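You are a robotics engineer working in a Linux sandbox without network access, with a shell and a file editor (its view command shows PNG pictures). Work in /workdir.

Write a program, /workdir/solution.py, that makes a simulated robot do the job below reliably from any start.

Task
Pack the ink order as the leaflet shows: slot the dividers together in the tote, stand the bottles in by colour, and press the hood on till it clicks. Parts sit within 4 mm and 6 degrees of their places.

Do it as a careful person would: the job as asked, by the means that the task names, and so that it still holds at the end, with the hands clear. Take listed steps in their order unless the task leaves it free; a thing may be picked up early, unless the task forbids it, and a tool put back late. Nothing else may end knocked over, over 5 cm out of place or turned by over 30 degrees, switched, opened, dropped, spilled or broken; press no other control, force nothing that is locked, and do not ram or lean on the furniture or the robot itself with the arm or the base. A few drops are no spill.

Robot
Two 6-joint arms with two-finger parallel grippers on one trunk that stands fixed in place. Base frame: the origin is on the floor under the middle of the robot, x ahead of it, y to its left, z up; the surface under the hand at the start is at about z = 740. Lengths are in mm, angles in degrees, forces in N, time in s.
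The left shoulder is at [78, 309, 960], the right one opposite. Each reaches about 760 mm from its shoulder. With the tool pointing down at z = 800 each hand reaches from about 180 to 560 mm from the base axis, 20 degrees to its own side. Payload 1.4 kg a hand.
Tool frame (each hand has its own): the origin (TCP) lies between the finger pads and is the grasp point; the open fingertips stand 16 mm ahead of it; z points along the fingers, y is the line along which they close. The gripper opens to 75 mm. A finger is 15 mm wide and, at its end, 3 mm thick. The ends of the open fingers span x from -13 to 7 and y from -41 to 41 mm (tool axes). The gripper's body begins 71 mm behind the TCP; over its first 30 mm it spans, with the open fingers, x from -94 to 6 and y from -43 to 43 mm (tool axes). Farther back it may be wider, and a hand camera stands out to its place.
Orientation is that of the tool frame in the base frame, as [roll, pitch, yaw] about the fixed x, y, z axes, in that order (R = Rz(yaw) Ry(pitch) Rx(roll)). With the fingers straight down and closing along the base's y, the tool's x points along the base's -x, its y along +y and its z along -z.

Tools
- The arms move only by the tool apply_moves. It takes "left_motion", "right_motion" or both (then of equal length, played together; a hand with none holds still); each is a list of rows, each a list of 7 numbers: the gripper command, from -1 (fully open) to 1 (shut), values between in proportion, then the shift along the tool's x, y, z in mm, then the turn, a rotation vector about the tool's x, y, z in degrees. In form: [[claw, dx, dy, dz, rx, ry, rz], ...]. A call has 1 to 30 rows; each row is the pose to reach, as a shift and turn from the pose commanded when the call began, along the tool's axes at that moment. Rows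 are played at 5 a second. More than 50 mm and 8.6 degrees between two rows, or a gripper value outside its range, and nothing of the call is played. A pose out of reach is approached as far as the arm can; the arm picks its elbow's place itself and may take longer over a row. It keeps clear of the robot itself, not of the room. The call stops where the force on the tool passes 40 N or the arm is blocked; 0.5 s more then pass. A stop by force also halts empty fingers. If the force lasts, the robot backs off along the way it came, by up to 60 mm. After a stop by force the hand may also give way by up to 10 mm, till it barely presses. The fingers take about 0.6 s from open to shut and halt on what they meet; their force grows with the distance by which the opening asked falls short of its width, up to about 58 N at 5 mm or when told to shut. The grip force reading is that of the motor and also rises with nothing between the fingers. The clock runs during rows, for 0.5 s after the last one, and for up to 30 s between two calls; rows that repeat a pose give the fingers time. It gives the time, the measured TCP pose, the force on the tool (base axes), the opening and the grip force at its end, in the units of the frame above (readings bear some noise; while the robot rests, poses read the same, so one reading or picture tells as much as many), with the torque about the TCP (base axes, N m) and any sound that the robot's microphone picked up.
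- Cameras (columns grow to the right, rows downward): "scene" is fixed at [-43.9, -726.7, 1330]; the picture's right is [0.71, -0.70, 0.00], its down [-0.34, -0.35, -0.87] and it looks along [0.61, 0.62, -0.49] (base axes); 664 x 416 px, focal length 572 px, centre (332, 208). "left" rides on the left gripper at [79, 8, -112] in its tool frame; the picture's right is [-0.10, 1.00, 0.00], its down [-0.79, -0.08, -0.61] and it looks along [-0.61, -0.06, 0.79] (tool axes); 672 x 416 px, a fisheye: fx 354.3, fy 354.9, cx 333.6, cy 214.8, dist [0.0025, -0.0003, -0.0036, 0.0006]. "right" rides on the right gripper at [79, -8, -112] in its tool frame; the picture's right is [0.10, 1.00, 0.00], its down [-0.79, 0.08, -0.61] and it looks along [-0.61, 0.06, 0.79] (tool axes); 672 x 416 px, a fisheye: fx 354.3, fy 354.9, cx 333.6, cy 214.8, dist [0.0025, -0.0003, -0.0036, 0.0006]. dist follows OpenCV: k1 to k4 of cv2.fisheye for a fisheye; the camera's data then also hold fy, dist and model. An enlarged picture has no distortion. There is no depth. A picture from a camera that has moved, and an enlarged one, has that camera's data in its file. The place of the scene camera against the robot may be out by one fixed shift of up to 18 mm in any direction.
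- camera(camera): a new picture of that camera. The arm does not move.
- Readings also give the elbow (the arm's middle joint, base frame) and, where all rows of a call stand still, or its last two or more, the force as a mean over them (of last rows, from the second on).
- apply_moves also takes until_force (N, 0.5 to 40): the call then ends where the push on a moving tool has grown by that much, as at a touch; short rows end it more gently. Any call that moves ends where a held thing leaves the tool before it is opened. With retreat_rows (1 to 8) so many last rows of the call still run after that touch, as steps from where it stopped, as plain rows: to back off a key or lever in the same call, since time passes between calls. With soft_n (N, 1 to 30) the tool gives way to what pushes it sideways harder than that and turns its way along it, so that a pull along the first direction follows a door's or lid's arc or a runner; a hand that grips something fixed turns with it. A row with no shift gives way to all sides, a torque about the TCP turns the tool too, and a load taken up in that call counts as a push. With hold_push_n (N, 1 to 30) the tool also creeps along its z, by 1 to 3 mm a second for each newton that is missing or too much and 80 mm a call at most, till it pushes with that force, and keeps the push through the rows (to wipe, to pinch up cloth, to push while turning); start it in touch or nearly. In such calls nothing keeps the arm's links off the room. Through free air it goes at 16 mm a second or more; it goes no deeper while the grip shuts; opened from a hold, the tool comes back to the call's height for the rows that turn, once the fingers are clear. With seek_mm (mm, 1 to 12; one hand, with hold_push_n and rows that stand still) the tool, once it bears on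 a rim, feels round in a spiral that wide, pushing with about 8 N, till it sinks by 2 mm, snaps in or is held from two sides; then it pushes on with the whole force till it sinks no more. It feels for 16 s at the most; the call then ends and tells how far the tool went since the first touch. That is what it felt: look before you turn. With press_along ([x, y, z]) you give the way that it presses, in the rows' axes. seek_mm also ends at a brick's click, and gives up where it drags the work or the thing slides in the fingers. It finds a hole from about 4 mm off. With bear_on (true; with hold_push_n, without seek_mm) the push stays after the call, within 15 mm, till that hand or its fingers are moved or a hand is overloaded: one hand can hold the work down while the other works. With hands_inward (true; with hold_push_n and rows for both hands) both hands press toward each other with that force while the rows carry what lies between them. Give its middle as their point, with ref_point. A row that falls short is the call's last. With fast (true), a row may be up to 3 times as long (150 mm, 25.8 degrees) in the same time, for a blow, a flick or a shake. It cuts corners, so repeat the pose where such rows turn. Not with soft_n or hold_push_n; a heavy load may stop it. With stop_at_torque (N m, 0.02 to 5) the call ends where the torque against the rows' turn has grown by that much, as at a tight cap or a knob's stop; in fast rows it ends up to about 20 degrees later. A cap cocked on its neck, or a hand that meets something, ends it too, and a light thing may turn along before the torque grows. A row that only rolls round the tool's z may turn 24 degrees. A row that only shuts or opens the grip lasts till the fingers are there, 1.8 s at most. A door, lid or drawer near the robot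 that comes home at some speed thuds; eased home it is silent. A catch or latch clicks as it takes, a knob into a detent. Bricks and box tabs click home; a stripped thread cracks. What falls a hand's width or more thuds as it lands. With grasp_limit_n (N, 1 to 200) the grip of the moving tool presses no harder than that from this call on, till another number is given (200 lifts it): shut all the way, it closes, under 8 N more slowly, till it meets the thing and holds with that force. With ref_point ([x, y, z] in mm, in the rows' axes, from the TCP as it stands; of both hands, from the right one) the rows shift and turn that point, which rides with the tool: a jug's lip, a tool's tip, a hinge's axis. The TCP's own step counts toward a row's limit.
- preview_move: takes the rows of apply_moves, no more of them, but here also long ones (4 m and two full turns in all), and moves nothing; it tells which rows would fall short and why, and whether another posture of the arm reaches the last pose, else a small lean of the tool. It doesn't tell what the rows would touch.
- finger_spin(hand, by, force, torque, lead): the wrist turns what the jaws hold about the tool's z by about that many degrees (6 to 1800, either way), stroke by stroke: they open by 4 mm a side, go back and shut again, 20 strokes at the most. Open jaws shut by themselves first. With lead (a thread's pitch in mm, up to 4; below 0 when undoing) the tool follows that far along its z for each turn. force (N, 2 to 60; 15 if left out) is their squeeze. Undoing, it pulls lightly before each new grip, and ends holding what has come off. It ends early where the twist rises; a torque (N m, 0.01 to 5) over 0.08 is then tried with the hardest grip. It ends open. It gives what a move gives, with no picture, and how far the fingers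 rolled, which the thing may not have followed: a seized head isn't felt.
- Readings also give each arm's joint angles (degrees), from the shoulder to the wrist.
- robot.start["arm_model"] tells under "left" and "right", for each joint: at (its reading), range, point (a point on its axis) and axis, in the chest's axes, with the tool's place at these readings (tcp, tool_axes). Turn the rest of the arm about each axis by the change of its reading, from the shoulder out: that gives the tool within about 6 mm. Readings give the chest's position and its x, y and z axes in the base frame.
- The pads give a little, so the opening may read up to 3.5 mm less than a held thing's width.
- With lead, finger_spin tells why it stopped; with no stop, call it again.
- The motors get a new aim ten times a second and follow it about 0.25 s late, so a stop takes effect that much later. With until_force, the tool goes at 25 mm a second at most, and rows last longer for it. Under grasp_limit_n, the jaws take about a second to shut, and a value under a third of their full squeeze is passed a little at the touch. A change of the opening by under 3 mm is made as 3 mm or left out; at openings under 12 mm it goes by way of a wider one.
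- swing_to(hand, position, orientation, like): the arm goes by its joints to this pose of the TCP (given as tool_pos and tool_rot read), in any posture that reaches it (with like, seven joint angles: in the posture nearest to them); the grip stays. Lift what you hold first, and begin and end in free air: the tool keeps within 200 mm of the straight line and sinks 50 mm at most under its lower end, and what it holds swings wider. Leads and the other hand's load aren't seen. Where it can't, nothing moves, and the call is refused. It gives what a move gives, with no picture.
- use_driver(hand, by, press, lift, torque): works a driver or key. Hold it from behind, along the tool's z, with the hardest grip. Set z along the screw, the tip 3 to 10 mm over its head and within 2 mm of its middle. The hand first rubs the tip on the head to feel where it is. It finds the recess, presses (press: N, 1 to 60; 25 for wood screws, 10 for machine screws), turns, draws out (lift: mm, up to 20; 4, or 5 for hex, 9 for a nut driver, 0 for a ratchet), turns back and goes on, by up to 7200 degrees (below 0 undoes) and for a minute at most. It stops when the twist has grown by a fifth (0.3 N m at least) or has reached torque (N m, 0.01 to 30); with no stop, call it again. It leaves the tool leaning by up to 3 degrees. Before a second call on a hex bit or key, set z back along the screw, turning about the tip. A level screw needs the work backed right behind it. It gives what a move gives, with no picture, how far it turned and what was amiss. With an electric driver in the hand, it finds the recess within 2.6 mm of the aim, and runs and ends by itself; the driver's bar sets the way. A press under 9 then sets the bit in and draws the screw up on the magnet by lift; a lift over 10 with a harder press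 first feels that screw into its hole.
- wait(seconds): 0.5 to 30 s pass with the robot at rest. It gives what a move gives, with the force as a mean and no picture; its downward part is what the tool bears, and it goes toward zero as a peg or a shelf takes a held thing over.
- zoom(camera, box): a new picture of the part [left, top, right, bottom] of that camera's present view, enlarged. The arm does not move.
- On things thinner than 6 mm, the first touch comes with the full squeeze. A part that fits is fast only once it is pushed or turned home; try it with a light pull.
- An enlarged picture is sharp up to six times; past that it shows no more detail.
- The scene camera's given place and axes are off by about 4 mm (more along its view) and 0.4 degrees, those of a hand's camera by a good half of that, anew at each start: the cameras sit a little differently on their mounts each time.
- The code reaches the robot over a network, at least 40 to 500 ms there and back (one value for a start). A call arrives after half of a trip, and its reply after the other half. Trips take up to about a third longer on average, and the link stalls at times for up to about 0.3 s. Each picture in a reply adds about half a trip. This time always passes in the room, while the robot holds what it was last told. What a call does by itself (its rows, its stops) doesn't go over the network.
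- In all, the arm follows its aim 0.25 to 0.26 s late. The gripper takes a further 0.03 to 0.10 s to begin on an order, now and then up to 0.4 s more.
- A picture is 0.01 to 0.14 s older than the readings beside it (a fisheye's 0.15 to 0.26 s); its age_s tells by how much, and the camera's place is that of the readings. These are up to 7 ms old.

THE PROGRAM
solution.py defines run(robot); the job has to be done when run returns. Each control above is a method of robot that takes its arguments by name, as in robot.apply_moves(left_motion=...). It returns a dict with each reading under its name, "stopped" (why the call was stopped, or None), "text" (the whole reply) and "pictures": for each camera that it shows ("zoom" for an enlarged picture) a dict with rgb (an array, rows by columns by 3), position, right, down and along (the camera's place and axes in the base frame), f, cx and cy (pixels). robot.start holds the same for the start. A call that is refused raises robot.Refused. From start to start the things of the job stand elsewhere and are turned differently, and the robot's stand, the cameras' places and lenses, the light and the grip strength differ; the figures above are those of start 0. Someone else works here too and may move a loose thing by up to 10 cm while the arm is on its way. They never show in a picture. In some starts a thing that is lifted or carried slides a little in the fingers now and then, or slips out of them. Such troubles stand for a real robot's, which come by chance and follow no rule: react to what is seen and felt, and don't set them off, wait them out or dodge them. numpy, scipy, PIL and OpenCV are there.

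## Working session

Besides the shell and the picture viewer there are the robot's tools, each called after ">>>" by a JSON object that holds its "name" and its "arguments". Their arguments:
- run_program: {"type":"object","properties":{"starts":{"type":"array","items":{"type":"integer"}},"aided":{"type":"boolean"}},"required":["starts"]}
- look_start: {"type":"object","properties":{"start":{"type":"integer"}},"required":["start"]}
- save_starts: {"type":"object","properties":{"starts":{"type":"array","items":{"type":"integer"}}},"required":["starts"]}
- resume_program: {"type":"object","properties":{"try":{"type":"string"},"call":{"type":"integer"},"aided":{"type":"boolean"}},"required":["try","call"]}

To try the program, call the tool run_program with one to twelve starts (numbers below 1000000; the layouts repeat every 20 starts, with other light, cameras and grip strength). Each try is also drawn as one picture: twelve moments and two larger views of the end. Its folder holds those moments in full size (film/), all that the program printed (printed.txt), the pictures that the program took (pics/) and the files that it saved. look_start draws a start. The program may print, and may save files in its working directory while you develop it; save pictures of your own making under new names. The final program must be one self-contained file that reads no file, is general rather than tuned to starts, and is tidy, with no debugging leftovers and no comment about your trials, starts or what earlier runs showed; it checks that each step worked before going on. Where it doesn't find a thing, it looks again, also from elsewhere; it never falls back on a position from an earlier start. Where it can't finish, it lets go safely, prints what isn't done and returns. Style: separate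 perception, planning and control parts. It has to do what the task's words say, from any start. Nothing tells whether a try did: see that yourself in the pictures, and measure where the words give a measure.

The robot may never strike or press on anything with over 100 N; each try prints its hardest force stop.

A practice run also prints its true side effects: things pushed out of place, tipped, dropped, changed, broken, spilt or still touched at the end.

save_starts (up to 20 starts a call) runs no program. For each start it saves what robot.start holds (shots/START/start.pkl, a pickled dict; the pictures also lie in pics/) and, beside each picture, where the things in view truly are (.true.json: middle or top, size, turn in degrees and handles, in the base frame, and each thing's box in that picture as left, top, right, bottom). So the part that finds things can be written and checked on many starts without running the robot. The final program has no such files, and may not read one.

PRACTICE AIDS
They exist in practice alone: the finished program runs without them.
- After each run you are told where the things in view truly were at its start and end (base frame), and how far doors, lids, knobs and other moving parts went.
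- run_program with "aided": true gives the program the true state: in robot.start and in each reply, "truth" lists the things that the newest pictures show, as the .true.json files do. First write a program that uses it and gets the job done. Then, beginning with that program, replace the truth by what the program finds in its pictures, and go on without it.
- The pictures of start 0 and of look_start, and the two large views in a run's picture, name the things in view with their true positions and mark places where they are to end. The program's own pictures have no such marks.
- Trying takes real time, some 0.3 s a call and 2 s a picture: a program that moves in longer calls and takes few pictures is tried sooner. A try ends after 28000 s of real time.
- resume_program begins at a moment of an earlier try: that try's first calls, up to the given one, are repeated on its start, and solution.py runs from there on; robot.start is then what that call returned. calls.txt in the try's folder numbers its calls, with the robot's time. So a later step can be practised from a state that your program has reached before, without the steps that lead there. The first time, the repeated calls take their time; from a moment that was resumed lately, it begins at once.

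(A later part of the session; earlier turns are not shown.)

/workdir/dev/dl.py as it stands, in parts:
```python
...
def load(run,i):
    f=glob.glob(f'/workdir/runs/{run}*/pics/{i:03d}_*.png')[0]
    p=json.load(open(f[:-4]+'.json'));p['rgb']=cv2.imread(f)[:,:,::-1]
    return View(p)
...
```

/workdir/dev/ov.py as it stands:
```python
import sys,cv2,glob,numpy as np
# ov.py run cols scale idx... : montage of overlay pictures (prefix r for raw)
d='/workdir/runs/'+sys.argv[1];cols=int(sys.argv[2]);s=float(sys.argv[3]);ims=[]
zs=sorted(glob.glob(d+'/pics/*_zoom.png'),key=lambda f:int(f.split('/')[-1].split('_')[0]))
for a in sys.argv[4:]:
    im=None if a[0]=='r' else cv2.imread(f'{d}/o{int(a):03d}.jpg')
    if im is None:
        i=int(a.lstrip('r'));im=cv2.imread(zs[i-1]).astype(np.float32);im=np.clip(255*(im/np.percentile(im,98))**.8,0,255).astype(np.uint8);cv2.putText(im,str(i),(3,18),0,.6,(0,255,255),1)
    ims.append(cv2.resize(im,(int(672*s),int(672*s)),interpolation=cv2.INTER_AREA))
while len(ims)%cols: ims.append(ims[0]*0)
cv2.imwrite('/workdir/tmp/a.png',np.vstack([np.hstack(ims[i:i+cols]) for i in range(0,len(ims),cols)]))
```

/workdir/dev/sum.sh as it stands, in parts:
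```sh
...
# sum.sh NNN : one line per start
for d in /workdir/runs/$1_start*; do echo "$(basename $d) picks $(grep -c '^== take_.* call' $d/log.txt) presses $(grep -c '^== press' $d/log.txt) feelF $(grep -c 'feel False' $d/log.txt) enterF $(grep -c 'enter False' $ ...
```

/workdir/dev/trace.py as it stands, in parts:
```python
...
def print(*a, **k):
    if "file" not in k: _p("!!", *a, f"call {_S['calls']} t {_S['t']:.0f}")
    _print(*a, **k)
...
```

```bash
cd /workdir && for s in 133 134 139 146; do echo "=== $s"; grep -n "^!!\|^ plan\|^  bottles\|stopped\|heard" runs/033_start$s/log.txt | sed 's/dq.*\] b/b/; s/Setback with the [a-z]* bottles: //' | awk '/inject/{f=1} f' | awk '/not found/{c++} c<2' | awk '{k=$0; sub(/^[0-9]*:/,"",k)} /  bottles/{n=gsub(/~/,"~"); s=""; for(i=1;i<=NF;i++) if($i~/~/) s=s" "$i" "$(i+1); t=s" n="$NF; if(t!=last) print $1" seen"t; last=t; next} {last=""; print}' | cut -c1-150; done
```

```text
=== 133
852:!! inject black bottle row 5 of 13
853:!! the black bottle slipped out of the fingers. call 280 t 477
884: seen n=11
912: seen bla~[318 -387] n=12
961: seen bla~[319 -387] red~[676 -450] n=13
1015: plan plan_raising black bottle right g6 lean65 cost121 from[361 -416] to[360 -364 740] tilt0
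1042: plan plan_centring black bottle right g0 lean25 cost43 from[527 -140] to[527 -140 747] tilt0
1054:!! inject black bottle row 1 of 3
1071: plan black bottle right g0 lean20 cost24 from[362 -362] to[530 -187 748] tilt0
1179: seen red~[676 -450] n=13
1202: seen n=12
1203: plan blue bottle right g0 lean35 cost23 from[483 -298] to[581 -87 748] tilt0
1215:!! inject blue bottle row 4 of 13
1216:!! the blue bottle slipped out of the fingers. call 361 t 655
1232: seen n=12
1242: plan blue bottle right g0 lean35 cost23 from[439 -517] to[581 -88 748] tilt0
1254:!! inject blue bottle row 1 of 13
1255:!! the blue bottle slipped out of the fingers. call 371 t 677
1271: seen n=12
1281: plan blue bottle right g0 lean35 cost23 from[433 -513] to[581 -88 748] tilt0
1293:!! the blue bottle slipped out of the fingers. call 381 t 698
1310: seen n=12
1320: plan blue bottle right g0 lean35 cost23 from[475 -299] to[581 -88 748] tilt0
1332:!! inject blue bottle row 10 of 13
1333:!! the blue bottle slipped out of the fingers. call 392 t 722
1351: seen blu~[402 -265] n=12
1389: plan blue bottle right g0 lean35 cost23 from[426 -511] to[581 -88 748] tilt0
1457: plan blue bottle right g0 lean33 cost31 from[321 -195] to[581 -138 748] tilt0
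1473:!! inject blue bottle row 6 of 13
1474:!! the blue bottle slipped out of the fingers. call 429 t 803
1489: seen blu~[402 -265] n=11
1521: seen blu~[401 -265] n=11
1537: seen blu~[402 -267] n=11
1566: seen blu~[402 -266] n=11
1715: seen blu~[402 -266] bla~[755 -198] bla~[746 -323] n=13
1733: seen blu~[402 -266] bla~[746 -323] n=12
1774: seen bla~[746 -323] blu~[401 -267] n=12
1775: plan blue bottle right g0 lean50 cost44 from[663 -551] to[580 -137 748] tilt0
1884: plan plan_raising blue bottle right g5 lean45 cost28 from[446 -291] to[360 -308 740] tilt0
1907: plan blue bottle right g0 lean23 cost21 from[364 -306] to[480 -86 748] tilt0
1967:!! a blue bottle was not found. call 528 t 1024
1978: seen n=11
2175: seen bla~[753 -197] bla~[744 -320] n=13
2191: seen bla~[744 -320] n=12
=== 134
446:!! inject black bottle row 9 of 22
447:!! the black bottle slipped out of the fingers. call 157 t 292
489: seen n=10
520: seen bla~[624 -143] n=11
581: seen bla~[617 -144] n=11
612: seen bla~[628 -108] n=11
661: seen bla~[623 -144] red~[592 -437] n=12
667: plan black bottle left g0 lean38 cost32 from[374 -218] to[534 119 748] tilt0
756: plan black bottle right g0 lean45 cost30 from[430 -303] to[533 70 748] tilt0
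837: plan black bottle right g0 lean38 cost26 from[525 -278] to[533 21 748] tilt0
929: plan plan_raising black bottle right g6 lean65 cost96 from[630 -94] to[360 -420 740] tilt0
960: plan black bottle right g0 lean30 cost23 from[364 -422] to[535 -28 748] tilt0
972:!! inject black bottle row 4 of 13
973:!! the black bottle slipped out of the fingers. call 280 t 553
1004: seen bla~[324 -356] red~[559 -234] n=12
1032: seen bla~[324 -356] red~[560 -233] n=12
1063: seen bla~[324 -358] red~[560 -235] n=12
1072: plan plan_raising black bottle right g-6 lean55 cost78 from[359 -395] to[360 196 740] tilt0
1077:    play right c292 t589 n13 b155 z69.5 F[0 1 -1] w38.0  right hand out of reach, approached as far as the arm can: row 8 (row 8: the arm would m
1081:!! the black bottle is not where it was. call 293 t 589
1115: seen red~[558 -234] n=11
1145: seen red~[560 -233] n=11
1167: seen red~[560 -235] n=11
1192: seen red~[559 -234] n=11
1215: seen n=10
1271: seen red~[560 -232] red~[595 -430] n=12
1314: plan plan_centring black bottle right g0 lean43 cost41 from[535 -32] to[535 -32 747] tilt0
1326:!! the fingers did not close on the black bottle. call 322 t 669
1355: seen red~[559 -234] n=11
1384: seen red~[560 -233] n=11
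1403: seen red~[556 -234] n=11
1431: seen red~[558 -233] n=11
1474: seen red~[562 -237] n=11
1497: seen red~[559 -233] n=11
1559: seen red~[559 -233] n=12
1560: plan blue bottle left g0 lean35 cost31 from[385 -137] to[585 74 748] tilt0
1578:!! inject blue bottle row 8 of 20
1579:!! the blue bottle slipped out of the fingers. call 356 t 761
1614: seen blu~[463 -216] blu~[534 -124] red~[558 -234] n=12
1649: seen blu~[534 -124] blu~[463 -216] red~[559 -232] n=12
1673: seen blu~[534 -124] blu~[463 -219] red~[559 -235] n=12
1706: seen blu~[464 -217] blu~[534 -126] red~[559 -234] n=12
1716: plan blue bottle right g0 lean53 cost46 from[716 -329] to[585 74 748] tilt0
1728:!! inject blue bottle row 3 of 13
1729:!! the blue bottle slipped out of the fingers. call 373 t 811
1758: seen blu~[464 -216] blu~[535 -124] red~[558 -234] n=11
1797: seen blu~[535 -124] blu~[463 -215] red~[560 -232] n=11
1824: seen blu~[535 -124] blu~[462 -219] red~[558 -234] n=11
1856: seen blu~[464 -217] blu~[535 -125] red~[560 -233] n=12
1866: plan blue bottle right g0 lean53 cost46 from[697 -327] to[585 75 748] tilt0
1954: plan blue bottle right g0 lean45 cost47 from[338 -333] to[586 24 748] tilt0
1970:!! inject blue bottle row 8 of 13
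1971:!! the blue bottle slipped out of the fingers. call 418 t 908
2003: seen blu~[464 -216] blu~[535 -124] red~[558 -234] n=11
2040: seen blu~[535 -124] blu~[463 -216] red~[560 -232] n=11
2064: seen blu~[535 -124] blu~[463 -218] red~[559 -234] n=11
2096: seen blu~[464 -217] blu~[534 -126] red~[560 -233] n=11
2122: seen red~[560 -233] blu~[464 -217] blu~[535 -125] n=11
2142: seen blu~[535 -125] red~[561 -236] blu~[463 -221] n=11
2165: seen red~[561 -236] blu~[465 -217] blu~[535 -125] n=11
2238: seen blu~[535 -125] blu~[463 -215] n=10
2253: seen blu~[535 -125] blu~[487 -211] n=10
2280: seen blu~[463 -214] blu~[532 -121] n=10
2281: plan plan_raising blue bottle right g-6 lean98 cost182 from[515 -73] to[360 -191 762] tilt90
2305: plan plan_centring black bottle right g0 lean40 cost44 from[531 -23] to[531 -23 747] tilt0
2317:!! the fingers did not close on the black bottle. call 472 t 1067
2351: seen blu~[463 -212] red~[558 -228] blu~[357 -139] n=10
2382: seen blu~[357 -139] blu~[463 -211] red~[560 -227] n=10
2406: seen blu~[357 -139] blu~[462 -213] red~[558 -229] n=10
2438: seen blu~[463 -213] blu~[357 -140] red~[562 -229] n=10
2467: seen blu~[464 -213] blu~[358 -141] n=9
2484: seen blu~[358 -141] red~[561 -232] blu~[470 -185] n=10
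2507: seen blu~[464 -213] blu~[358 -141] red~[559 -228] n=10
2577: seen blu~[464 -213] blu~[358 -141] red~[559 -228] n=11
2594: seen blu~[358 -141] blu~[463 -212] red~[574 -229] n=11
2617: seen blu~[358 -141] red~[574 -229] blu~[490 -206] n=11
2649: seen blu~[357 -141] blu~[463 -213] red~[559 -243] n=11
2650: plan plan_raising blue bottle right g-7 lean75 cost18 from[356 -192] to[360 196 740] tilt0
2663:!! inject blue bottle row 10 of 13
2664:!! the blue bottle slipped out of the fingers. call 515 t 1201
2695: seen blu~[462 -210] blu~[356 -135] red~[557 -227] n=11
2731: seen blu~[356 -135] red~[559 -225] blu~[462 -210] n=11
2762: seen blu~[462 -211] red~[558 -226] blu~[356 -134] n=11
2790: seen blu~[463 -211] blu~[356 -136] red~[558 -226] n=11
2819: seen red~[558 -226] blu~[464 -211] blu~[357 -136] n=11
2847: seen blu~[357 -136] red~[562 -229] blu~[463 -215] n=11
2863: seen red~[562 -229] blu~[358 -137] blu~[464 -211] n=11
2938: seen blu~[358 -137] blu~[470 -210] red~[564 -204] n=11
2959: seen blu~[358 -137] red~[564 -204] blu~[490 -203] n=11
2992: seen blu~[357 -137] blu~[463 -213] red~[563 -231] n=11
2993: plan plan_raising blue bottle right g-7 lean75 cost16 from[476 -163] to[360 196 740] tilt0
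3017: plan blue bottle right g0 lean45 cost39 from[362 200] to[580 33 748] tilt0
3093: plan plan_raising blue bottle right g-7 lean75 cost17 from[357 -188] to[360 196 740] tilt0
3116: plan blue bottle right g0 lean35 cost23 from[363 198] to[479 80 748] tilt0
3192:!! a blue bottle was not found. call 626 t 1466
3217: seen red~[557 -226] n=11
3244: seen red~[558 -224] n=11
3268: seen red~[557 -226] n=11
3292: seen red~[558 -225] n=11
3320: seen n=10
3337: seen red~[561 -229] n=11
3426: seen red~[558 -225] n=11
3439: seen red~[558 -240] n=11
3466: seen red~[556 -237] n=11
=== 139
509:!! inject black bottle row 7 of 13
510:!! the black bottle slipped out of the fingers. call 159 t 324
540: seen bla~[393 -336] n=12
598: seen bla~[391 -334] n=12
604: plan black bottle right g0 lean48 cost29 from[393 -249] to[593 15 748] tilt0
736: plan black bottle right g0 lean48 cost34 from[469 -402] to[592 -35 748] tilt0
816: plan black bottle right g0 lean55 cost110 from[720 -320] to[592 -85 748] tilt0
840:!! the black bottle slipped out of the fingers. call 242 t 474
871: seen bla~[392 -335] n=11
933: seen bla~[391 -334] n=11
978: seen bla~[393 -336] n=11
1000: seen bla~[767 -294] bla~[391 -335] n=12
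1024: seen bla~[391 -337] n=11
1102: seen bla~[391 -337] bla~[714 -228] n=12
1144: seen bla~[391 -337] bla~[721 -214] n=12
1145: plan plan_raising black bottle right g5 lean50 cost36 from[442 -337] to[360 -252 740] tilt0
1158:!! the black bottle slipped out of the fingers. call 277 t 573
1187: seen n=10
1217: seen bla~[719 -258] n=11
1300: seen bla~[719 -258] bla~[350 -334] n=12
1366: plan plan_raising none
1367: plan plan_raising black bottle left g-7 lean80 cost217 from[401 -336] to[410 -84 740] tilt0
1384:!! the black bottle slipped out of the fingers. call 304 t 662
1385:    play left c305 t664 n5 b20 z144.5 F[1 -1 -1] w0.0  heard: thud
1406: seen bla~[719 -258] n=11
1438: seen bla~[724 -259] n=11
1633: seen bla~[705 -286] n=11
1697: seen bla~[728 -279] n=11
1722: plan plan_raising none
1723: plan plan_clearing red bottle right g0 lean35 cost7 from[648 -238] to[360 -476 740] tilt0
1742:!! inject red bottle row 1 of 28
1743:!! the red bottle slipped out of the fingers. call 353 t 814
1783: seen bla~[728 -279] red~[705 -196] n=11
1809: seen red~[704 -196] bla~[758 -308] n=11
1840: seen bla~[758 -308] red~[705 -196] n=11
1861: seen bla~[758 -308] red~[705 -197] n=11
1899: seen red~[705 -196] bla~[754 -302] n=11
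1922: seen red~[705 -197] bla~[732 -264] n=11
2004: seen bla~[707 -264] n=10
2045: seen bla~[741 -271] n=10
2072: seen bla~[733 -265] n=10
2097: plan plan_raising black bottle right g-4 lean140 cost270 from[702 -305] to[324 -272 762] tilt90
2133: plan plan_raising black bottle right g-7 lean75 cost12 from[327 -271] to[360 196 740] tilt0
2156: plan black bottle right g0 lean38 cost35 from[363 200] to[590 -83 748] tilt0
2268:!! a black bottle was not found. call 453 t 1056
2302: seen n=10
2317: seen red~[703 -195] n=11
2355: seen red~[705 -196] n=11
2392: seen red~[704 -195] n=11
2406: seen red~[705 -196] n=11
2481: seen n=10
=== 146
545:!! inject black bottle row 8 of 23
546:!! the black bottle slipped out of the fingers. call 190 t 346
571: seen bla~[581 -279] n=12
595: plan black bottle right g0 lean33 cost24 from[332 -271] to[537 -35 748] tilt0
663: plan black bottle right g0 lean28 cost24 from[422 -402] to[537 -84 748] tilt0
751: plan plan_raising none
752: plan plan_clearing red bottle right g0 lean20 cost0 from[501 -313] to[360 -476 740] tilt0
783: plan plan_raising black bottle right g6 lean60 cost100 from[632 -284] to[360 -84 740] tilt0
801:!! inject black bottle row 8 of 30
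802:!! the black bottle slipped out of the fingers. call 269 t 519
827: seen bla~[525 -276] n=12
843: seen bla~[524 -275] n=12
852: plan plan_raising black bottle right g6 lean60 cost102 from[575 -278] to[360 -84 740] tilt0
875: plan black bottle right g0 lean25 cost23 from[363 -86] to[536 -134 748] tilt0
887:!! inject black bottle row 5 of 13
888:!! the black bottle slipped out of the fingers. call 296 t 599
904: seen n=11
967: seen bla~[319 -102] n=12
1024: plan plan_raising black bottle right g-7 lean95 cost106 from[270 -118] to[360 -79 762] tilt90
1029:!! the black bottle is not where it was. call 314 t 657
1062: seen red~[644 -214] n=12
1139: seen red~[644 -214] bla~[379 -43] n=13
1181: seen red~[644 -214] bla~[378 -41] n=13
1190: plan plan_raising black bottle right g6 lean65 cost39 from[420 -12] to[510 -420 740] tilt0
1204:!! inject black bottle row 6 of 30
1205:!! the black bottle slipped out of the fingers. call 339 t 734
1220: seen red~[644 -214] n=12
1371: plan black bottle right g0 lean28 cost33 from[481 19] to[535 -135 748] tilt0
1383:!! the fingers did not close on the black bottle. call 367 t 814
1404: seen red~[644 -216] n=12
1640:!! a black bottle was not found. call 403 t 922
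1670: seen red~[644 -216] n=12
1817: plan black bottle right g0 lean35 cost41 from[478 22] to[533 -131 748] tilt0
1833:!! the fingers did not close on the black bottle. call 432 t 998
1864: seen red~[644 -216] n=12
2062: seen red~[644 -216] bla~[717 -236] n=13
2078: seen red~[644 -216] n=12
```

```bash
cd /workdir && sed -n 1072,1084p runs/033_start134/log.txt | cut -c1-420; echo; sed -n 1367,1386p runs/033_start139/log.txt | sed 's/dq.*\] b/b/' | cut -c1-200; echo; sed -n 1024,1032p runs/033_start146/log.txt | sed 's/dq.*\] b/b/'| cut -c1-300; sed -n 1190,1207p runs/033_start146/log.txt | sed 's/dq.*\] b/b/'| cut -c1-200; grep -n "TRUNK_HULL\|^TABLE\|LEAFLET_HULL" -A2 src/20_models.py
```

```text
 plan plan_raising black bottle right g-6 lean55 cost78 from[359 -395] to[360 196 740] tilt0
== take_bottle black bottle call 288 t 576
    play right c290 t586 n38 dq[-4.26 -34.41 109.98 -68.26 29.69 -120.07] lag[-0.01 0.08 0.38 1.30 -0.19 0.07] b150 z75.3 F[1 1 -1] w38.0 
    look right pic128 f301
      fit rack s0.75 n152 d[1.0 47.8 1.1 -3.7 -0.8 4.2] 0.2s
    play right c292 t589 n13 dq[-1.48 -2.61 5.41 -1.38 0.21 -0.65] lag[-1.89 -2.91 4.26 0.07 -0.27 -0.91] b155 z69.5 F[0 1 -1] w38.0  right hand out of reach, approached as far as the arm can: row 8 (row 8: the arm would meet the robot's body; short by 6.0 mm and 0.0 degrees) heard: thud
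   step want[-3.26 -4.86 9.37 -1.11 -0.00 -1.36] got[-1.48 -2.61 5.41 -1.38 0.21 -0.65]
    look right pic129 f301
      fit rack s0.16 n98 d[15.1 27.1 39.5 1.0 -2.8 2.9] 0.5s
!! Setback with the black bottles: the black bottle is not where it was. call 293 t 589
    play right c294 t592 n10 dq[-0.57 -28.80 -10.74 38.73 -0.24 -0.62] lag[0.71 0.70 -0.79 0.31 0.20 0.81] b145 z155.2 F[0 1 -0] w38.0 
== let_go call 294 t 592
== survey_bottles call 294 t 592

 plan plan_raising black bottle left g-7 lean80 cost217 from[401 -336] to[410 -84 740] tilt0
== take_bottle black bottle call 294 t 624
    play right c295 t642 n16 b76 z250.2 F[1 0 0] w0.0 
    play left c297 t654 n54 b48 z60.0 F[-0 1 1] w37.9 
    look left pic132 f301
      fit rack s0.66 n153 d[-0.5 12.9 4.6 -0.1 -0.3 0.6] 0.2s
    play left c299 t656 n4 b48 z65.1 F[-0 1 -0] w37.9 
   step want[0.72 -0.00 -0.00 -1.74 0.82 -0.00] got[0.73 -0.13 0.26 -1.79 0.74 0.04]
    look left pic133 f301
      fit rack s0.67 n157 d[-1.2 -0.1 -0.8 -0.3 0.0 0.1] 0.1s
  steer True left[2.3 3.5 3.1 1.9 -0.0 -0.5]
    play left c301 t658 n6 b25 z32.5 F[-1 4 1] w37.9 
    look left pic134 f301
      fit rack s0.64 n166 d[1.2 -0.7 0.4 -0.4 -0.4 -0.1] 0.1s
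  steer True left[0.5 0.9 0.9 -0.2 0.1 -0.2]
    play left c303 t660 n2 b25 z32.6 F[-1 1 1] w24.8 
== take_bottle done: black bottle in tote frame [-192.3 -286.8 26.8 106.7 -35.9 -107.4] base [396.9 -345.6 766.8]
!! Setback with the black bottles: the black bottle slipped out of the fingers. call 304 t 662
    play left c305 t664 n5 b20 z144.5 F[1 -1 -1] w0.0  heard: thud
== let_go call 305 t 664

 plan plan_raising black bottle right g-7 lean95 cost106 from[270 -118] to[360 -79 762] tilt90
== take_bottle black bottle call 312 t 647
    play right c313 t657 n16 b77 z74.0 F[0 -1 0] w38.0 
    look right pic137 f301
      fit rack s0.07 n169 d[-3.0 15.1 12.5 -2.6 -1.0 0.5] 0.6s
!! Setback with the black bottles: the black bottle is not where it was. call 314 t 657
    play right c315 t661 n10 b67 z154.9 F[0 -1 -1] w38.0 
== let_go call 315 t 661
== survey_bottles call 315 t 661
 plan plan_raising black bottle right g6 lean65 cost39 from[420 -12] to[510 -420 740] tilt0
== take_bottle black bottle call 331 t 711
    play right c332 t717 n17 b107 z72.3 F[-0 0 -1] w38.0 
    look right pic146 f301
      fit rack s0.68 n116 d[4.0 3.0 3.8 0.5 0.4 0.0] 0.1s
  steer True left[4.0 1.7 0.1 -0.2 0.0 -0.1]
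    play right c334 t719 n6 b110 z30.8 F[-0 1 1] w38.0 
    look right pic147 f301
      fit rack s0.62 n73 d[0.7 0.6 3.2 0.5 0.5 0.0] 0.1s
  steer True left[1.8 -0.9 -2.2 -0.1 -0.3 -0.1]
    play right c336 t721 n2 b110 z30.7 F[1 -0 3] w25.0 
== take_bottle done: black bottle in tote frame [-122.9 44.2 25.7 26.9 -87.0 26.9] base [413.1 -14.6 765.7]
    play right c337 t725 n13 b100 z144.1 F[0 -1 -3] w25.0 
== set_down call 337 t 725
!! inject black bottle row 6 of 30
!! Setback with the black bottles: the black bottle slipped out of the fingers. call 339 t 734
    play right c340 t736 n9 b53 z195.3 F[0 1 0] w0.0 
== let_go call 340 t 736
9:TABLE = 740.0
10-TOTE_INSIDE, TOTE_OUTSIDE = (74.5, 99.5), (77.55, 102.55)   # half sizes; its y axis is the long one
11-TOTE_FLOOR, TOTE_RIM, TOTE_FLANGE = 7.6, 61.9, 49.2
--
151:TRUNK_HULL = Body([block((-200, 160), (-405, 405), (0, 852), OTHER), block((-200, 90), (-405, 405), (0, 960), OTHER)])
152-# The room that the leaflet may take up, in the tote's frame.
153:LEAFLET_HULL = Body([Solid([(x, y, z) for x, z in ((125, 0), (215, 270), (400, 0), (400, 270))
154-                            for y in (-240, 240)], OTHER)])
```

```bash
cd /workdir && cat > tmp/tr.py <<'E'
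import pickle,sys,numpy as np
run,lo,hi=sys.argv[1],int(sys.argv[2]),int(sys.argv[3])
T=pickle.load(open(f'runs/{run}/truth.pkl','rb'))
last={}
for k in sorted(T):
    for i,t in enumerate(T[k]):
        if 'bottle' not in t['name']: continue
        key=t.get('id',None) or t['name']
    if k[0]==lo and k[1]: print(T[k][0])
E
python tmp/tr.py 033_start134 110 120; cat src/20_models.py | sed -n 1,154p
```

```text
{'name': 'short divider', 'centre': [534.0, 90.0, 784.0], 'size': [147.0, 3.0, 72.0], 'yaw': 0.0, 'tilt': 0, 'foot_top_z': [748.0, 820.0]}


# =============================================================================
# The shapes of the things and of the hand.
# =============================================================================

OTHER, HAND, PLASTIC, WOOD, CARD, LABEL, BLACK, BLUE, RED, YELLOW, PLAIN, GLASS = range(12)

TABLE = 740.0
TOTE_INSIDE, TOTE_OUTSIDE = (74.5, 99.5), (77.55, 102.55)   # half sizes; its y axis is the long one
TOTE_FLOOR, TOTE_RIM, TOTE_FLANGE = 7.6, 61.9, 49.2
PITCH = 50.0                    # from cell to cell
LONG, SHORT, DIVIDER_HEIGHT = 197.0, 147.0, 72.0
DIVIDER_TOP = TOTE_FLOOR + DIVIDER_HEIGHT
RACK_FLOOR, RACK_PITCH, RACK_BARS = 6.0, 38.0, 24.0
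BOTTLE_RADIUS, BOTTLE_HEIGHT, CAP_RADIUS = 21.5, 102.0, 13.0
HOOD_SIZE = (105.5, 80.5, 67.5)     # half length, half width, height
HANDLE_SIZE, HANDLE_CENTRE = (34.8, 8.0, 12.8), (0, 0, 80.8)    # half sizes
CAP_CENTRE = (0, 0, BOTTLE_HEIGHT - 9)
FULL_OPENING = 75.0
# Sections of a finger in the tool frame: z, x from, x to, thickness.
FINGER = np.array([(16, -8.9, 4.9, 2.9), (0, -19.6, 5.6, 4.4), (-30, -55, 5.5, 14.2), (-58, -95, 6, 23)])
FINGERTIP = np.array([1.0, 0.0, 16.0])     # where the shut fingers bear when they press


def tote_body():
    """The tote, over the origin on the table."""
    (a, b), wall = TOTE_INSIDE, TOTE_OUTSIDE[0] - TOTE_INSIDE[0]
    solids = [block((-a - wall, a + wall), (-b - wall, b + wall), (4.5, TOTE_FLOOR), PLASTIC),
              block((-a - wall - 0.2, -a - wall), (-60.1, 60.1), (13.5, 37.5), LABEL)]
    section = [(0, TOTE_FLOOR), (wall, TOTE_FLOOR), (wall, 58.85), (0.8, TOTE_RIM), (0, TOTE_RIM)]
    rib = [(2, TOTE_FLOOR), (5.25, TOTE_FLOOR), (5.25, 61.1), (4.95, 61.1), (2, 55.8)]
    flange = (TOTE_FLANGE - 4.6, TOTE_FLANGE)
    for s in (-1, 1):
        solids += [
            Solid([(s * (a + d), e * (b + d), z) for d, z in section for e in (-1, 1)], PLASTIC),
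            Solid([(e * (a + d), s * (b + d), z) for d, z in section for e in (-1, 1)], PLASTIC),
            block((s * (a + wall), s * (a + 9)), (-b - wall, b + wall), flange, PLASTIC),
            block((-a - 9, a + 9), (s * (b + wall), s * (b + 9)), flange, PLASTIC)]
        for e in (-1, 1):
            solids += [Solid([(e * PITCH / 2 + k * d, s * y, z) for d, z in rib for y in (b, b - 6)],
                             PLASTIC) for k in (-1, 1)]
    return Body(solids)


def nest_body():
    """The wooden nest, in which the tote has about a millimetre of play."""
    solids = [block((-94.35, 94.35), (-119.3, 119.3), (0, 4.5), WOOD)]
    for e, s in itertools.product((-1, 1), repeat=2):
        solids += [block((e * 94.35, e * 78.85), (s * 103.8, s * 69.7), (4.5, 17.2), WOOD),
                   block((e * 94.35, e * 44.75), (s * 119.3, s * 103.8), (4.5, 17.2), WOOD)]
    return Body(solids)


def divider_body(length):
    """A divider along x, standing on the origin: long with slots up, short with slots down."""
    slots = (-PITCH, 0, PITCH) if length == LONG else (-PITCH / 2, PITCH / 2)
    cuts, root, top = [-length / 2, *slots, length / 2], 35.3, DIVIDER_HEIGHT

    def flank(x, side):
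        if x not in slots:
            return [(x, root), (x, top)]
        return [(x + 2 * side, root), (x + 2 * side, top - 6.2), (x + 5 * side, top)]

    faces = [[(x, z) for x in (cuts[0], cuts[-1]) for z in (0, root)]]
    faces += [flank(left, 1) + flank(right, -1) for left, right in zip(cuts, cuts[1:])]
    return Body([Solid([(x, y, z if length == LONG else top - z) for x, z in face for y in (-1.5, 1.5)],
                       CARD) for face in faces])


def rack_body():
    """The empty rack, standing on the origin; its grooves run along x."""
    solids = [block((-61, 61), (-95, 95), (0, RACK_FLOOR), WOOD)]
    solids += [block((-60, 60), (y + 2 * s, y + 12 * s), (RACK_FLOOR, RACK_BARS), WOOD)
               for y in RACK_PITCH * np.arange(-2, 3) for s in (-1, 1)]
    return Body(solids)


def bottle_body(colour):
    """A bottle as it looks: rounded corners and gloss take a little off its upper part."""
    return RoundBody([(21.5, 0.3, 21.5, 24.6, PLAIN), (21.75, 24.6, 21.75, 49.6, LABEL),
                      (21.2, 49.6, 20.8, 68, colour), (20.8, 68, 9.2, 82, colour),
                      (12.6, 82, 11.7, 101.9, colour)])


def hood_body(walls):
    """The hood along x, standing on the origin, or its handle alone."""
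    a, b, top = HOOD_SIZE
    return RoundedBlock(HANDLE_CENTRE, HANDLE_SIZE, 3.3, YELLOW,
                        [block((-a, a), (-b, b), (0, top), GLASS)] * walls)


def hand_body(opening, margin=0.0):
    """Fingers, body and wrist in the tool frame, grown by a margin."""
    half, m = opening / 2, margin
    wide = max(43, half + 24) + m
    sections = (FINGER + [[m, 0, 0, 0], [0] * 4, [0] * 4, [0] * 4]).tolist()
    solids = [block((-95 - m, 7 + m), (-wide, wide), (-92, -56 + m), HAND, False),
              block((-86, -14 + m), (-30 - m, 30 + m), (-200, -92), HAND, False)]
    for s in (-1, 1):
        solids += [Solid([(x, s * y, z) for z, x0, x1, thick in pair
                          for x in (x0 - m, x1 + m) for y in (half - m, half + thick + m)], HAND, False)
                   for pair in zip(sections, sections[1:])]
    return Body(solids)


def fingertips_body():
    """The ends of the fully open fingers, for finding them in the hand's own picture."""
    return Body([Solid([(x, s * y, z) for z, x0, x1, thick in FINGER[:2] for x in (x0, x1)
                        for y in (FULL_OPENING / 2, FULL_OPENING / 2 + thick)], PLAIN) for s in (-1, 1)])


def hand_probes(opening):
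    """Points on the fingers, and on the rest of the hand, for telling what it would touch."""
    half, wide = opening / 2, max(43, opening / 2 + 24)
    fingers = [(x, s * y, z) for z in (16, 8, 0, -8, -18, -30, -44) for s in (-1, 1)
               for x0, x1, thick in [[np.interp(-z, -FINGER[:, 0], FINGER[:, k]) for k in (1, 2, 3)]]
               for x in np.linspace(x0, x1, 3) for y in (half, half + thick)]
    rest = [(x, y, z) for x in (-95, -60, -25, 7) for y in np.linspace(-wide, wide, 5) for z in (-58, -92)]
    rest += list(itertools.product((73, 88, 102), (-20, 0, 20), (-137, -123, -109)))
    rest += [(x, 0, -123) for x in (15, 35, 55)]
    rest += [(-44 + 38 * np.cos(a), 38 * np.sin(a), z) for a in np.arange(6) * np.pi / 3
             for z in (-130, -180, -240)]
    return np.array(fingers), np.array(rest, float)


TOTE, NEST, RACK = tote_body(), nest_body(), rack_body()
DIVIDERS = {length: divider_body(length) for length in (LONG, SHORT)}
BOTTLES = {colour: bottle_body(colour) for colour in (BLACK, BLUE, RED)}
COLOUR_NAMES = {BLACK: "black", BLUE: "blue", RED: "red"}
BOTTLE_TOP = np.array([(r * np.cos(a), r * np.sin(a), z) for a in np.arange(8) * np.pi / 4
                       for r, z in ((10, BOTTLE_HEIGHT), (18, 71))])
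BOTTLE_FLANKS = np.array([(0, s * y, z) for s in (-1, 0, 1)
                          for y, z in ((18, 4), (18, 25), (18, 45), (18, 66), (10, 84), (10, 99))])
CELLS = {BLACK: [(0, y * PITCH, TOTE_FLOOR) for y in (-1.5, -0.5, 0.5, 1.5)],
         BLUE: [(x * PITCH, y * PITCH, TOTE_FLOOR) for x in (-1, 1) for y in (-0.5, 0.5)],
         RED: [(x * PITCH, y * PITCH, TOTE_FLOOR) for x in (-1, 1) for y in (-1.5, 1.5)]}
ALL_CELLS = list(itertools.chain(*CELLS.values()))
DIVIDER_SEATS = ([(upright([x, 0, TOTE_FLOOR], -90), LONG) for x in (PITCH / 2, -PITCH / 2)]
                 + [(upright([0, y, TOTE_FLOOR]), SHORT) for y in (-PITCH, 0, PITCH)])
RACK_LENGTHS = (SHORT, SHORT, SHORT, LONG, LONG)
RACK_PLACES = [pose([0, RACK_PITCH * (i - 2), RACK_FLOOR]) for i in range(5)]
HOOD, HANDLE = hood_body(walls=True), hood_body(walls=False)
HOOD_SEAT = upright([0, 0, TOTE_FLANGE], -90)
BOTTLE_HULL = RoundBody([(23, 0, 23, 74, OTHER), (14.5, 74, 14.5, BOTTLE_HEIGHT, OTHER)], sides=8)
TOTE_HULL = Body(
    [block((-95, 95), (-120, 120), (0, 18), OTHER)]
    + [block((74.5 * s, 83.5 * s), (-108.5, 108.5), (0, TOTE_RIM), OTHER) for s in (-1, 1)]
    + [block((-83.5, 83.5), (93.5 * s, 108.5 * s), (0, TOTE_RIM), OTHER) for s in (-1, 1)])
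RACK_HULL = Body([block((-61, 61), (-95, 95), (0, RACK_BARS), OTHER)])
TRUNK_HULL = Body([block((-200, 160), (-405, 405), (0, 852), OTHER), block((-200, 90), (-405, 405), (0, 960), OTHER)])
# The room that the leaflet may take up, in the tote's frame.
LEAFLET_HULL = Body([Solid([(x, y, z) for x, z in ((125, 0), (215, 270), (400, 0), (400, 270))
                            for y in (-240, 240)], OTHER)])
```

```bash
cd /workdir && export OMP_NUM_THREADS=1 && python dev/ov.py 033_start134 3 0.7 126 127 128 129 130 131; grep -n "look right pic12[5-9]\|look right pic13[01]" runs/033_start134/log.txt
```

```text
1006:    look right pic125 f301
1034:    look right pic126 f301
1066:    look right pic127 f301
1075:    look right pic128 f301
1079:    look right pic129 f301
1086:    look right pic130 f301
1117:    look right pic131 f301
```

View /workdir/tmp/a.png

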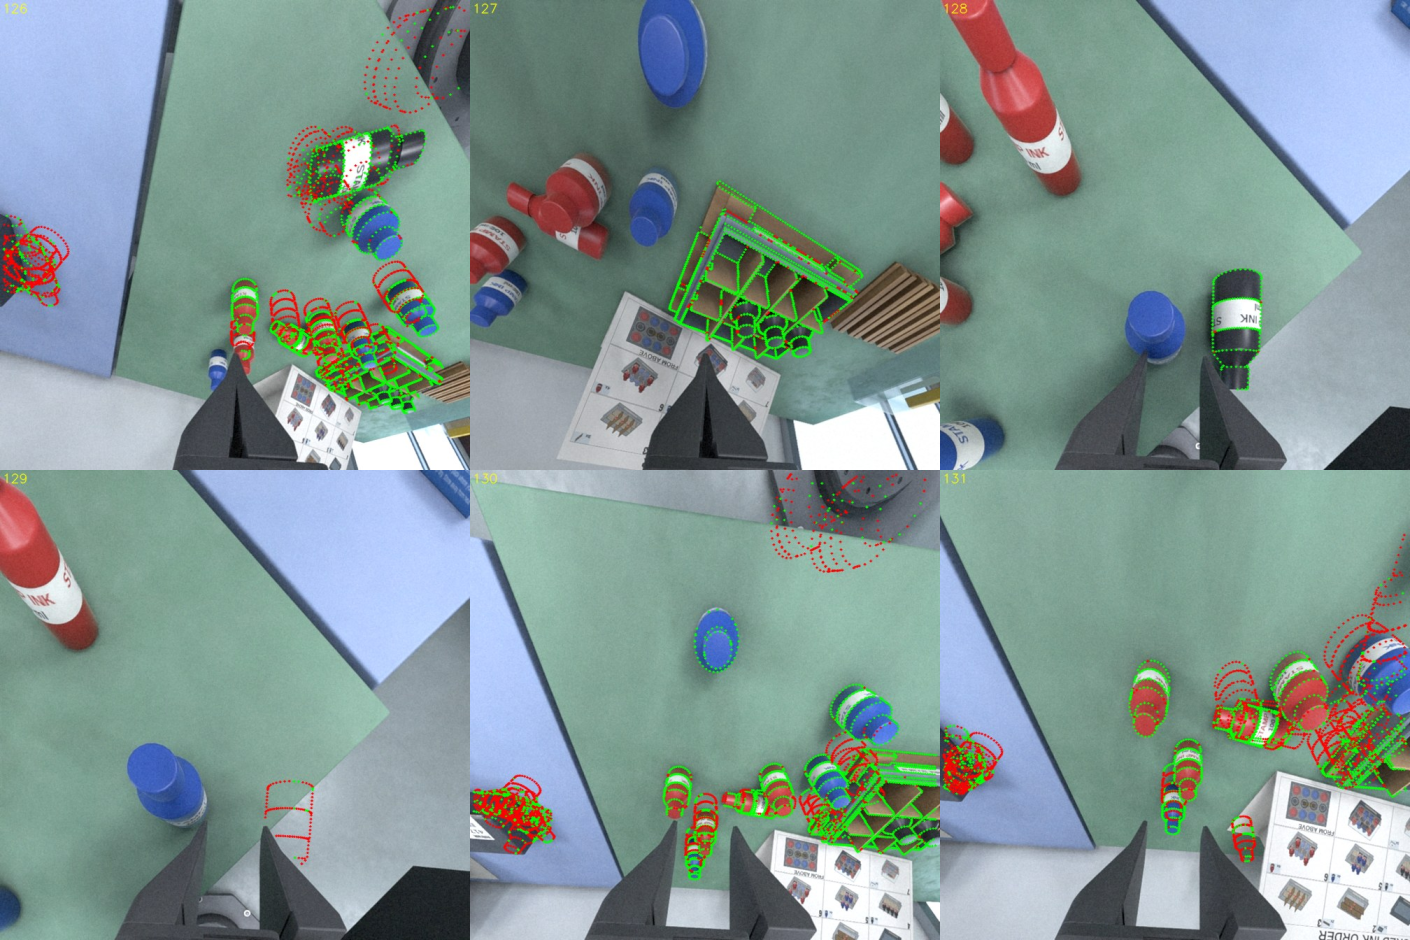

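```bash
cd /workdir && cat > tmp/ly.py <<'E'
import glob,re
for f in sorted(glob.glob('runs/02[6-9]_start*/log.txt')+glob.glob('runs/03*_start*/log.txt')):
    L=open(f).read().split('\n')
    for i,l in enumerate(L):
        if l.startswith(' plan plan_raising') and 'none' not in l:
            j=i+1
            while j<len(L) and not L[j].startswith(' plan') and not L[j].startswith('!!') and not L[j].startswith('== survey'): j+=1
            seg=L[i:j+1]
            w=[re.search(r'w(\d+\.\d)',x).group(1) for x in seg if ' play ' in x]
            k=next((n for n,x in enumerate(seg) if 'done' in x),None)
            out=re.sub(r'!! (Setback with the \w+ bottles: )?','',L[j])[:44] if L[j].startswith('!!') else 'ok'
            after=[re.search(r'w(\d+\.\d)',x).group(1) for x in seg[k-1:] if ' play ' in x] if k else []
            print(f.split('/')[1][:3],f.split('start')[1][:-8],' '.join(l.split()[4:]),'|',out,after[:4])
E
python tmp/ly.py | cut -c1-170
```

```text
026 76 right g-6 lean125 cost143 from[595 -448] to[324 -440 762] tilt90 | ok ['23.5', '23.5', '23.5', '39.6']
026 76 right g-7 lean75 cost10 from[325 -440] to[410 308 740] tilt0 | ok ['25.1', '24.9', '24.9', '39.8']
027 62 right g-6 lean115 cost110 from[386 -291] to[324 -440 762] tilt90 | ok ['25.2', '25.2', '25.2', '40.1']
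027 62 right g-7 lean75 cost10 from[324 -439] to[410 308 740] tilt0 | the black bottle slipped out of the fingers. []
027 62 right g-7 lean75 cost38 from[321 -437] to[410 308 740] tilt0 | ok ['24.8', '24.8', '24.8', '39.8']
027 79 right g-5 lean119 cost134 from[480 -462] to[309 -308 762] tilt90 | ok ['40.2', '40.2', '40.2', '57.3']
027 79 right g-7 lean75 cost7 from[311 -308] to[360 196 740] tilt0 | ok ['24.8', '24.8', '24.8', '39.8']
028 81 right g-6 lean125 cost125 from[553 -287] to[324 104 762] tilt90 | the fingers did not close on the black bottl []
028 81 right g-5 lean119 cost195 from[506 -346] to[309 -308 762] tilt90 | ok ['40.1', '40.1', '40.1', '40.1']
028 81 right g-7 lean75 cost8 from[311 -311] to[360 252 740] tilt0 | the black bottle slipped out of the fingers. ['24.7']
028 85 right g6 lean65 cost65 from[581 -410] to[360 -364 740] tilt0 | ok ['23.8', '23.8', '23.8', '23.8']
028 85 right g6 lean65 cost51 from[312 -284] to[360 -308 740] tilt0 | the fingers did not close on the blue bottle []
028 85 right g6 lean65 cost60 from[318 -295] to[360 -308 740] tilt0 | the fingers did not close on the blue bottle []
028 85 right g6 lean65 cost48 from[320 -294] to[360 -308 740] tilt0 | the fingers did not close on the blue bottle []
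028 85 right g6 lean65 cost42 from[314 -292] to[360 -308 740] tilt0 | the fingers did not close on the blue bottle []
028 85 right g6 lean65 cost33 from[313 -290] to[360 -308 740] tilt0 | the fingers did not close on the blue bottle []
028 85 right g6 lean65 cost28 from[312 -288] to[360 -308 740] tilt0 | the fingers did not close on the blue bottle []
030 101 right g-4 lean133 cost180 from[540 -183] to[324 -384 762] tilt90 | ok ['40.3', '40.3', '40.3', '40.3']
030 101 right g-7 lean75 cost9 from[326 -386] to[360 252 740] tilt0 | ok ['24.8', '24.8', '24.8', '24.8']
030 110 left g-7 lean80 cost99 from[335 -160] to[360 -196 740] tilt0 | the fingers did not close on the blue bottle []
030 110 left g-7 lean95 cost122 from[334 -160] to[324 440 762] tilt90 | the fingers did not close on the blue bottle []
030 110 left g-7 lean80 cost143 from[334 -160] to[360 -196 740] tilt0 | the fingers did not close on the blue bottle []
030 110 left g-7 lean95 cost166 from[335 -160] to[324 440 762] tilt90 | the fingers did not close on the blue bottle []
030 110 left g-7 lean80 cost174 from[335 -160] to[360 -196 740] tilt0 | the fingers did not close on the blue bottle []
030 110 left g-7 lean80 cost175 from[335 -160] to[360 -196 740] tilt0 | the fingers did not close on the blue bottle []
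030 110 left g-6 lean70 cost193 from[336 -160] to[324 440 762] tilt90 | the blue bottle slipped out of the fingers.  ['40.1', '40.1']
030 112 right g-6 lean125 cost143 from[438 -407] to[324 -272 762] tilt90 | ok ['24.8', '24.8', '24.8', '24.8']
030 112 right g-7 lean75 cost9 from[326 -272] to[360 252 740] tilt0 | the black bottle slipped out of the fingers. ['24.8', '24.8']
030 112 right g-5 lean119 cost127 from[391 -311] to[324 -272 762] tilt90 | ok ['40.6', '40.6', '40.6', '40.6']
030 112 right g-7 lean75 cost10 from[326 -273] to[360 252 740] tilt0 | ok ['24.8', '24.8', '24.8', '24.8']
032 124 right g-6 lean125 cost119 from[553 -275] to[510 -257 762] tilt90 | the red bottle slipped out of the fingers. c ['25.1', '25.0', '25.0']
032 124 right g-7 lean75 cost22 from[505 -251] to[360 196 740] tilt0 | ok ['25.0', '25.0', '25.0', '25.0']
032 129 right g-7 lean90 cost208 from[340 -272] to[324 -216 762] tilt90 | ok ['24.2', '24.2', '24.2', '24.2']
032 129 right g-7 lean75 cost10 from[326 -217] to[360 252 740] tilt0 | ok ['24.8', '24.8', '24.8', '24.8']
033 132 right g5 lean45 cost110 from[496 -326] to[410 -364 740] tilt0 | ok ['24.7', '24.7', '24.7', '24.7']
033 132 right g6 lean55 cost37 from[437 -309] to[360 -476 740] tilt0 | inject black bottle row 8 of 13 ['24.7']
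033 132 right g6 lean65 cost42 from[427 -310] to[410 -252 740] tilt0 | ok ['24.7', '24.7', '24.7', '24.7']
033 133 right g6 lean65 cost121 from[361 -416] to[360 -364 740] tilt0 | ok ['25.0', '25.0', '25.0', '25.0']
033 133 right g5 lean45 cost28 from[446 -291] to[360 -308 740] tilt0 | ok ['25.0', '24.6', '24.6', '24.6']
033 134 right g6 lean65 cost96 from[630 -94] to[360 -420 740] tilt0 | ok ['25.1', '25.1', '25.1', '25.1']
033 134 right g-6 lean55 cost78 from[359 -395] to[360 196 740] tilt0 | the black bottle is not where it was. call 2 []
033 134 right g-6 lean98 cost182 from[515 -73] to[360 -191 762] tilt90 | ok ['40.6', '40.6', '40.6', '40.6']
033 134 right g-7 lean75 cost18 from[356 -192] to[360 196 740] tilt0 | inject blue bottle row 10 of 13 ['24.8']
033 134 right g-7 lean75 cost16 from[476 -163] to[360 196 740] tilt0 | ok ['25.4', '25.4', '25.1', '25.1']
033 134 right g-7 lean75 cost17 from[357 -188] to[360 196 740] tilt0 | ok ['25.1', '25.1', '24.8', '24.8']
033 135 right g5 lean50 cost42 from[464 -342] to[410 -252 740] tilt0 | ok ['25.0', '25.0', '25.0', '25.0']
033 135 right g6 lean65 cost101 from[596 -253] to[410 -420 740] tilt0 | inject black bottle row 3 of 13 ['25.1']
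033 135 right g6 lean65 cost127 from[596 -252] to[560 -476 740] tilt0 | ok ['25.0', '25.0', '25.0', '25.0']
033 135 right g6 lean65 cost131 from[332 -420] to[360 -308 740] tilt0 | ok ['24.0', '24.0', '23.9', '23.9']
033 136 right g5 lean45 cost31 from[462 -204] to[360 -308 740] tilt0 | ok ['25.0', '25.0', '25.0', '25.0']
033 137 left g-6 lean120 cost148 from[327 -173] to[360 -89 762] tilt90 | ok ['23.0', '23.0', '23.0', '22.8']
033 137 right g-7 lean75 cost13 from[361 -92] to[360 252 740] tilt0 | ok ['25.5', '25.5', '25.5', '25.5']
033 137 right g6 lean65 cost64 from[663 -345] to[360 -252 740] tilt0 | ok ['25.3', '25.3', '25.3', '25.3']
033 138 right g5 lean45 cost110 from[635 -432] to[360 -364 740] tilt0 | ok ['23.9', '23.6', '25.1', '25.1']
033 138 right g5 lean45 cost36 from[573 -368] to[360 -308 740] tilt0 | inject red bottle row 5 of 30 ['24.7', '24.7']
033 138 right g5 lean45 cost37 from[566 -371] to[360 -308 740] tilt0 | ok ['25.1', '25.1', '25.1', '25.1']
033 139 right g5 lean50 cost36 from[442 -337] to[360 -252 740] tilt0 | the black bottle slipped out of the fingers. ['24.9']
033 139 left g-7 lean80 cost217 from[401 -336] to[410 -84 740] tilt0 | the black bottle slipped out of the fingers. ['24.8']
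033 139 right g-4 lean140 cost270 from[702 -305] to[324 -272 762] tilt90 | ok ['40.4', '40.4', '40.2', '40.2']
033 139 right g-7 lean75 cost12 from[327 -271] to[360 196 740] tilt0 | ok ['24.9', '24.9', '24.9', '24.9']
033 143 right g-7 lean75 cost13 from[311 -363] to[360 252 740] tilt0 | ok ['25.0', '25.0', '25.0', '25.0']
033 143 right g-6 lean115 cost215 from[331 255] to[309 140 762] tilt90 | ok ['25.0', '25.0', '25.0', '25.0']
033 143 left g-7 lean75 cost18 from[308 141] to[360 -252 740] tilt0 | ok ['25.0', '25.0', '25.0', '25.0']
033 143 right g6 lean65 cost108 from[373 -224] to[360 -308 740] tilt0 | ok ['25.0', '25.0', '25.0', '25.0']
033 144 right g6 lean55 cost33 from[707 -438] to[360 -476 740] tilt0 | ok ['24.7', '24.7', '24.7', '24.7']
033 144 right g5 lean45 cost30 from[463 -452] to[360 -364 740] tilt0 | inject red bottle row 5 of 13 ['25.2']
033 144 right g6 lean55 cost34 from[438 -250] to[360 -252 740] tilt0 | ok ['24.0', '23.8', '24.0', '24.0']
033 144 right g5 lean45 cost31 from[458 -453] to[360 -364 740] tilt0 | ok ['25.2', '25.2', '25.2', '25.2']
033 146 right g6 lean60 cost100 from[632 -284] to[360 -84 740] tilt0 | inject black bottle row 8 of 30 ['25.0', '25.0']
033 146 right g6 lean60 cost102 from[575 -278] to[360 -84 740] tilt0 | ok ['25.0', '25.0', '25.0', '25.0']
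033 146 right g-7 lean95 cost106 from[270 -118] to[360 -79 762] tilt90 | the black bottle is not where it was. call 3 []
033 146 right g6 lean65 cost39 from[420 -12] to[510 -420 740] tilt0 | inject black bottle row 6 of 30 ['25.0', '25.0']
033 150 right g5 lean45 cost32 from[548 -317] to[360 -308 740] tilt0 | ok ['24.6', '24.6', '24.6', '24.6']
033 150 right g-7 lean75 cost53 from[602 -193] to[560 -308 740] tilt0 | ok ['24.9', '24.9', '24.9', '24.9']
```

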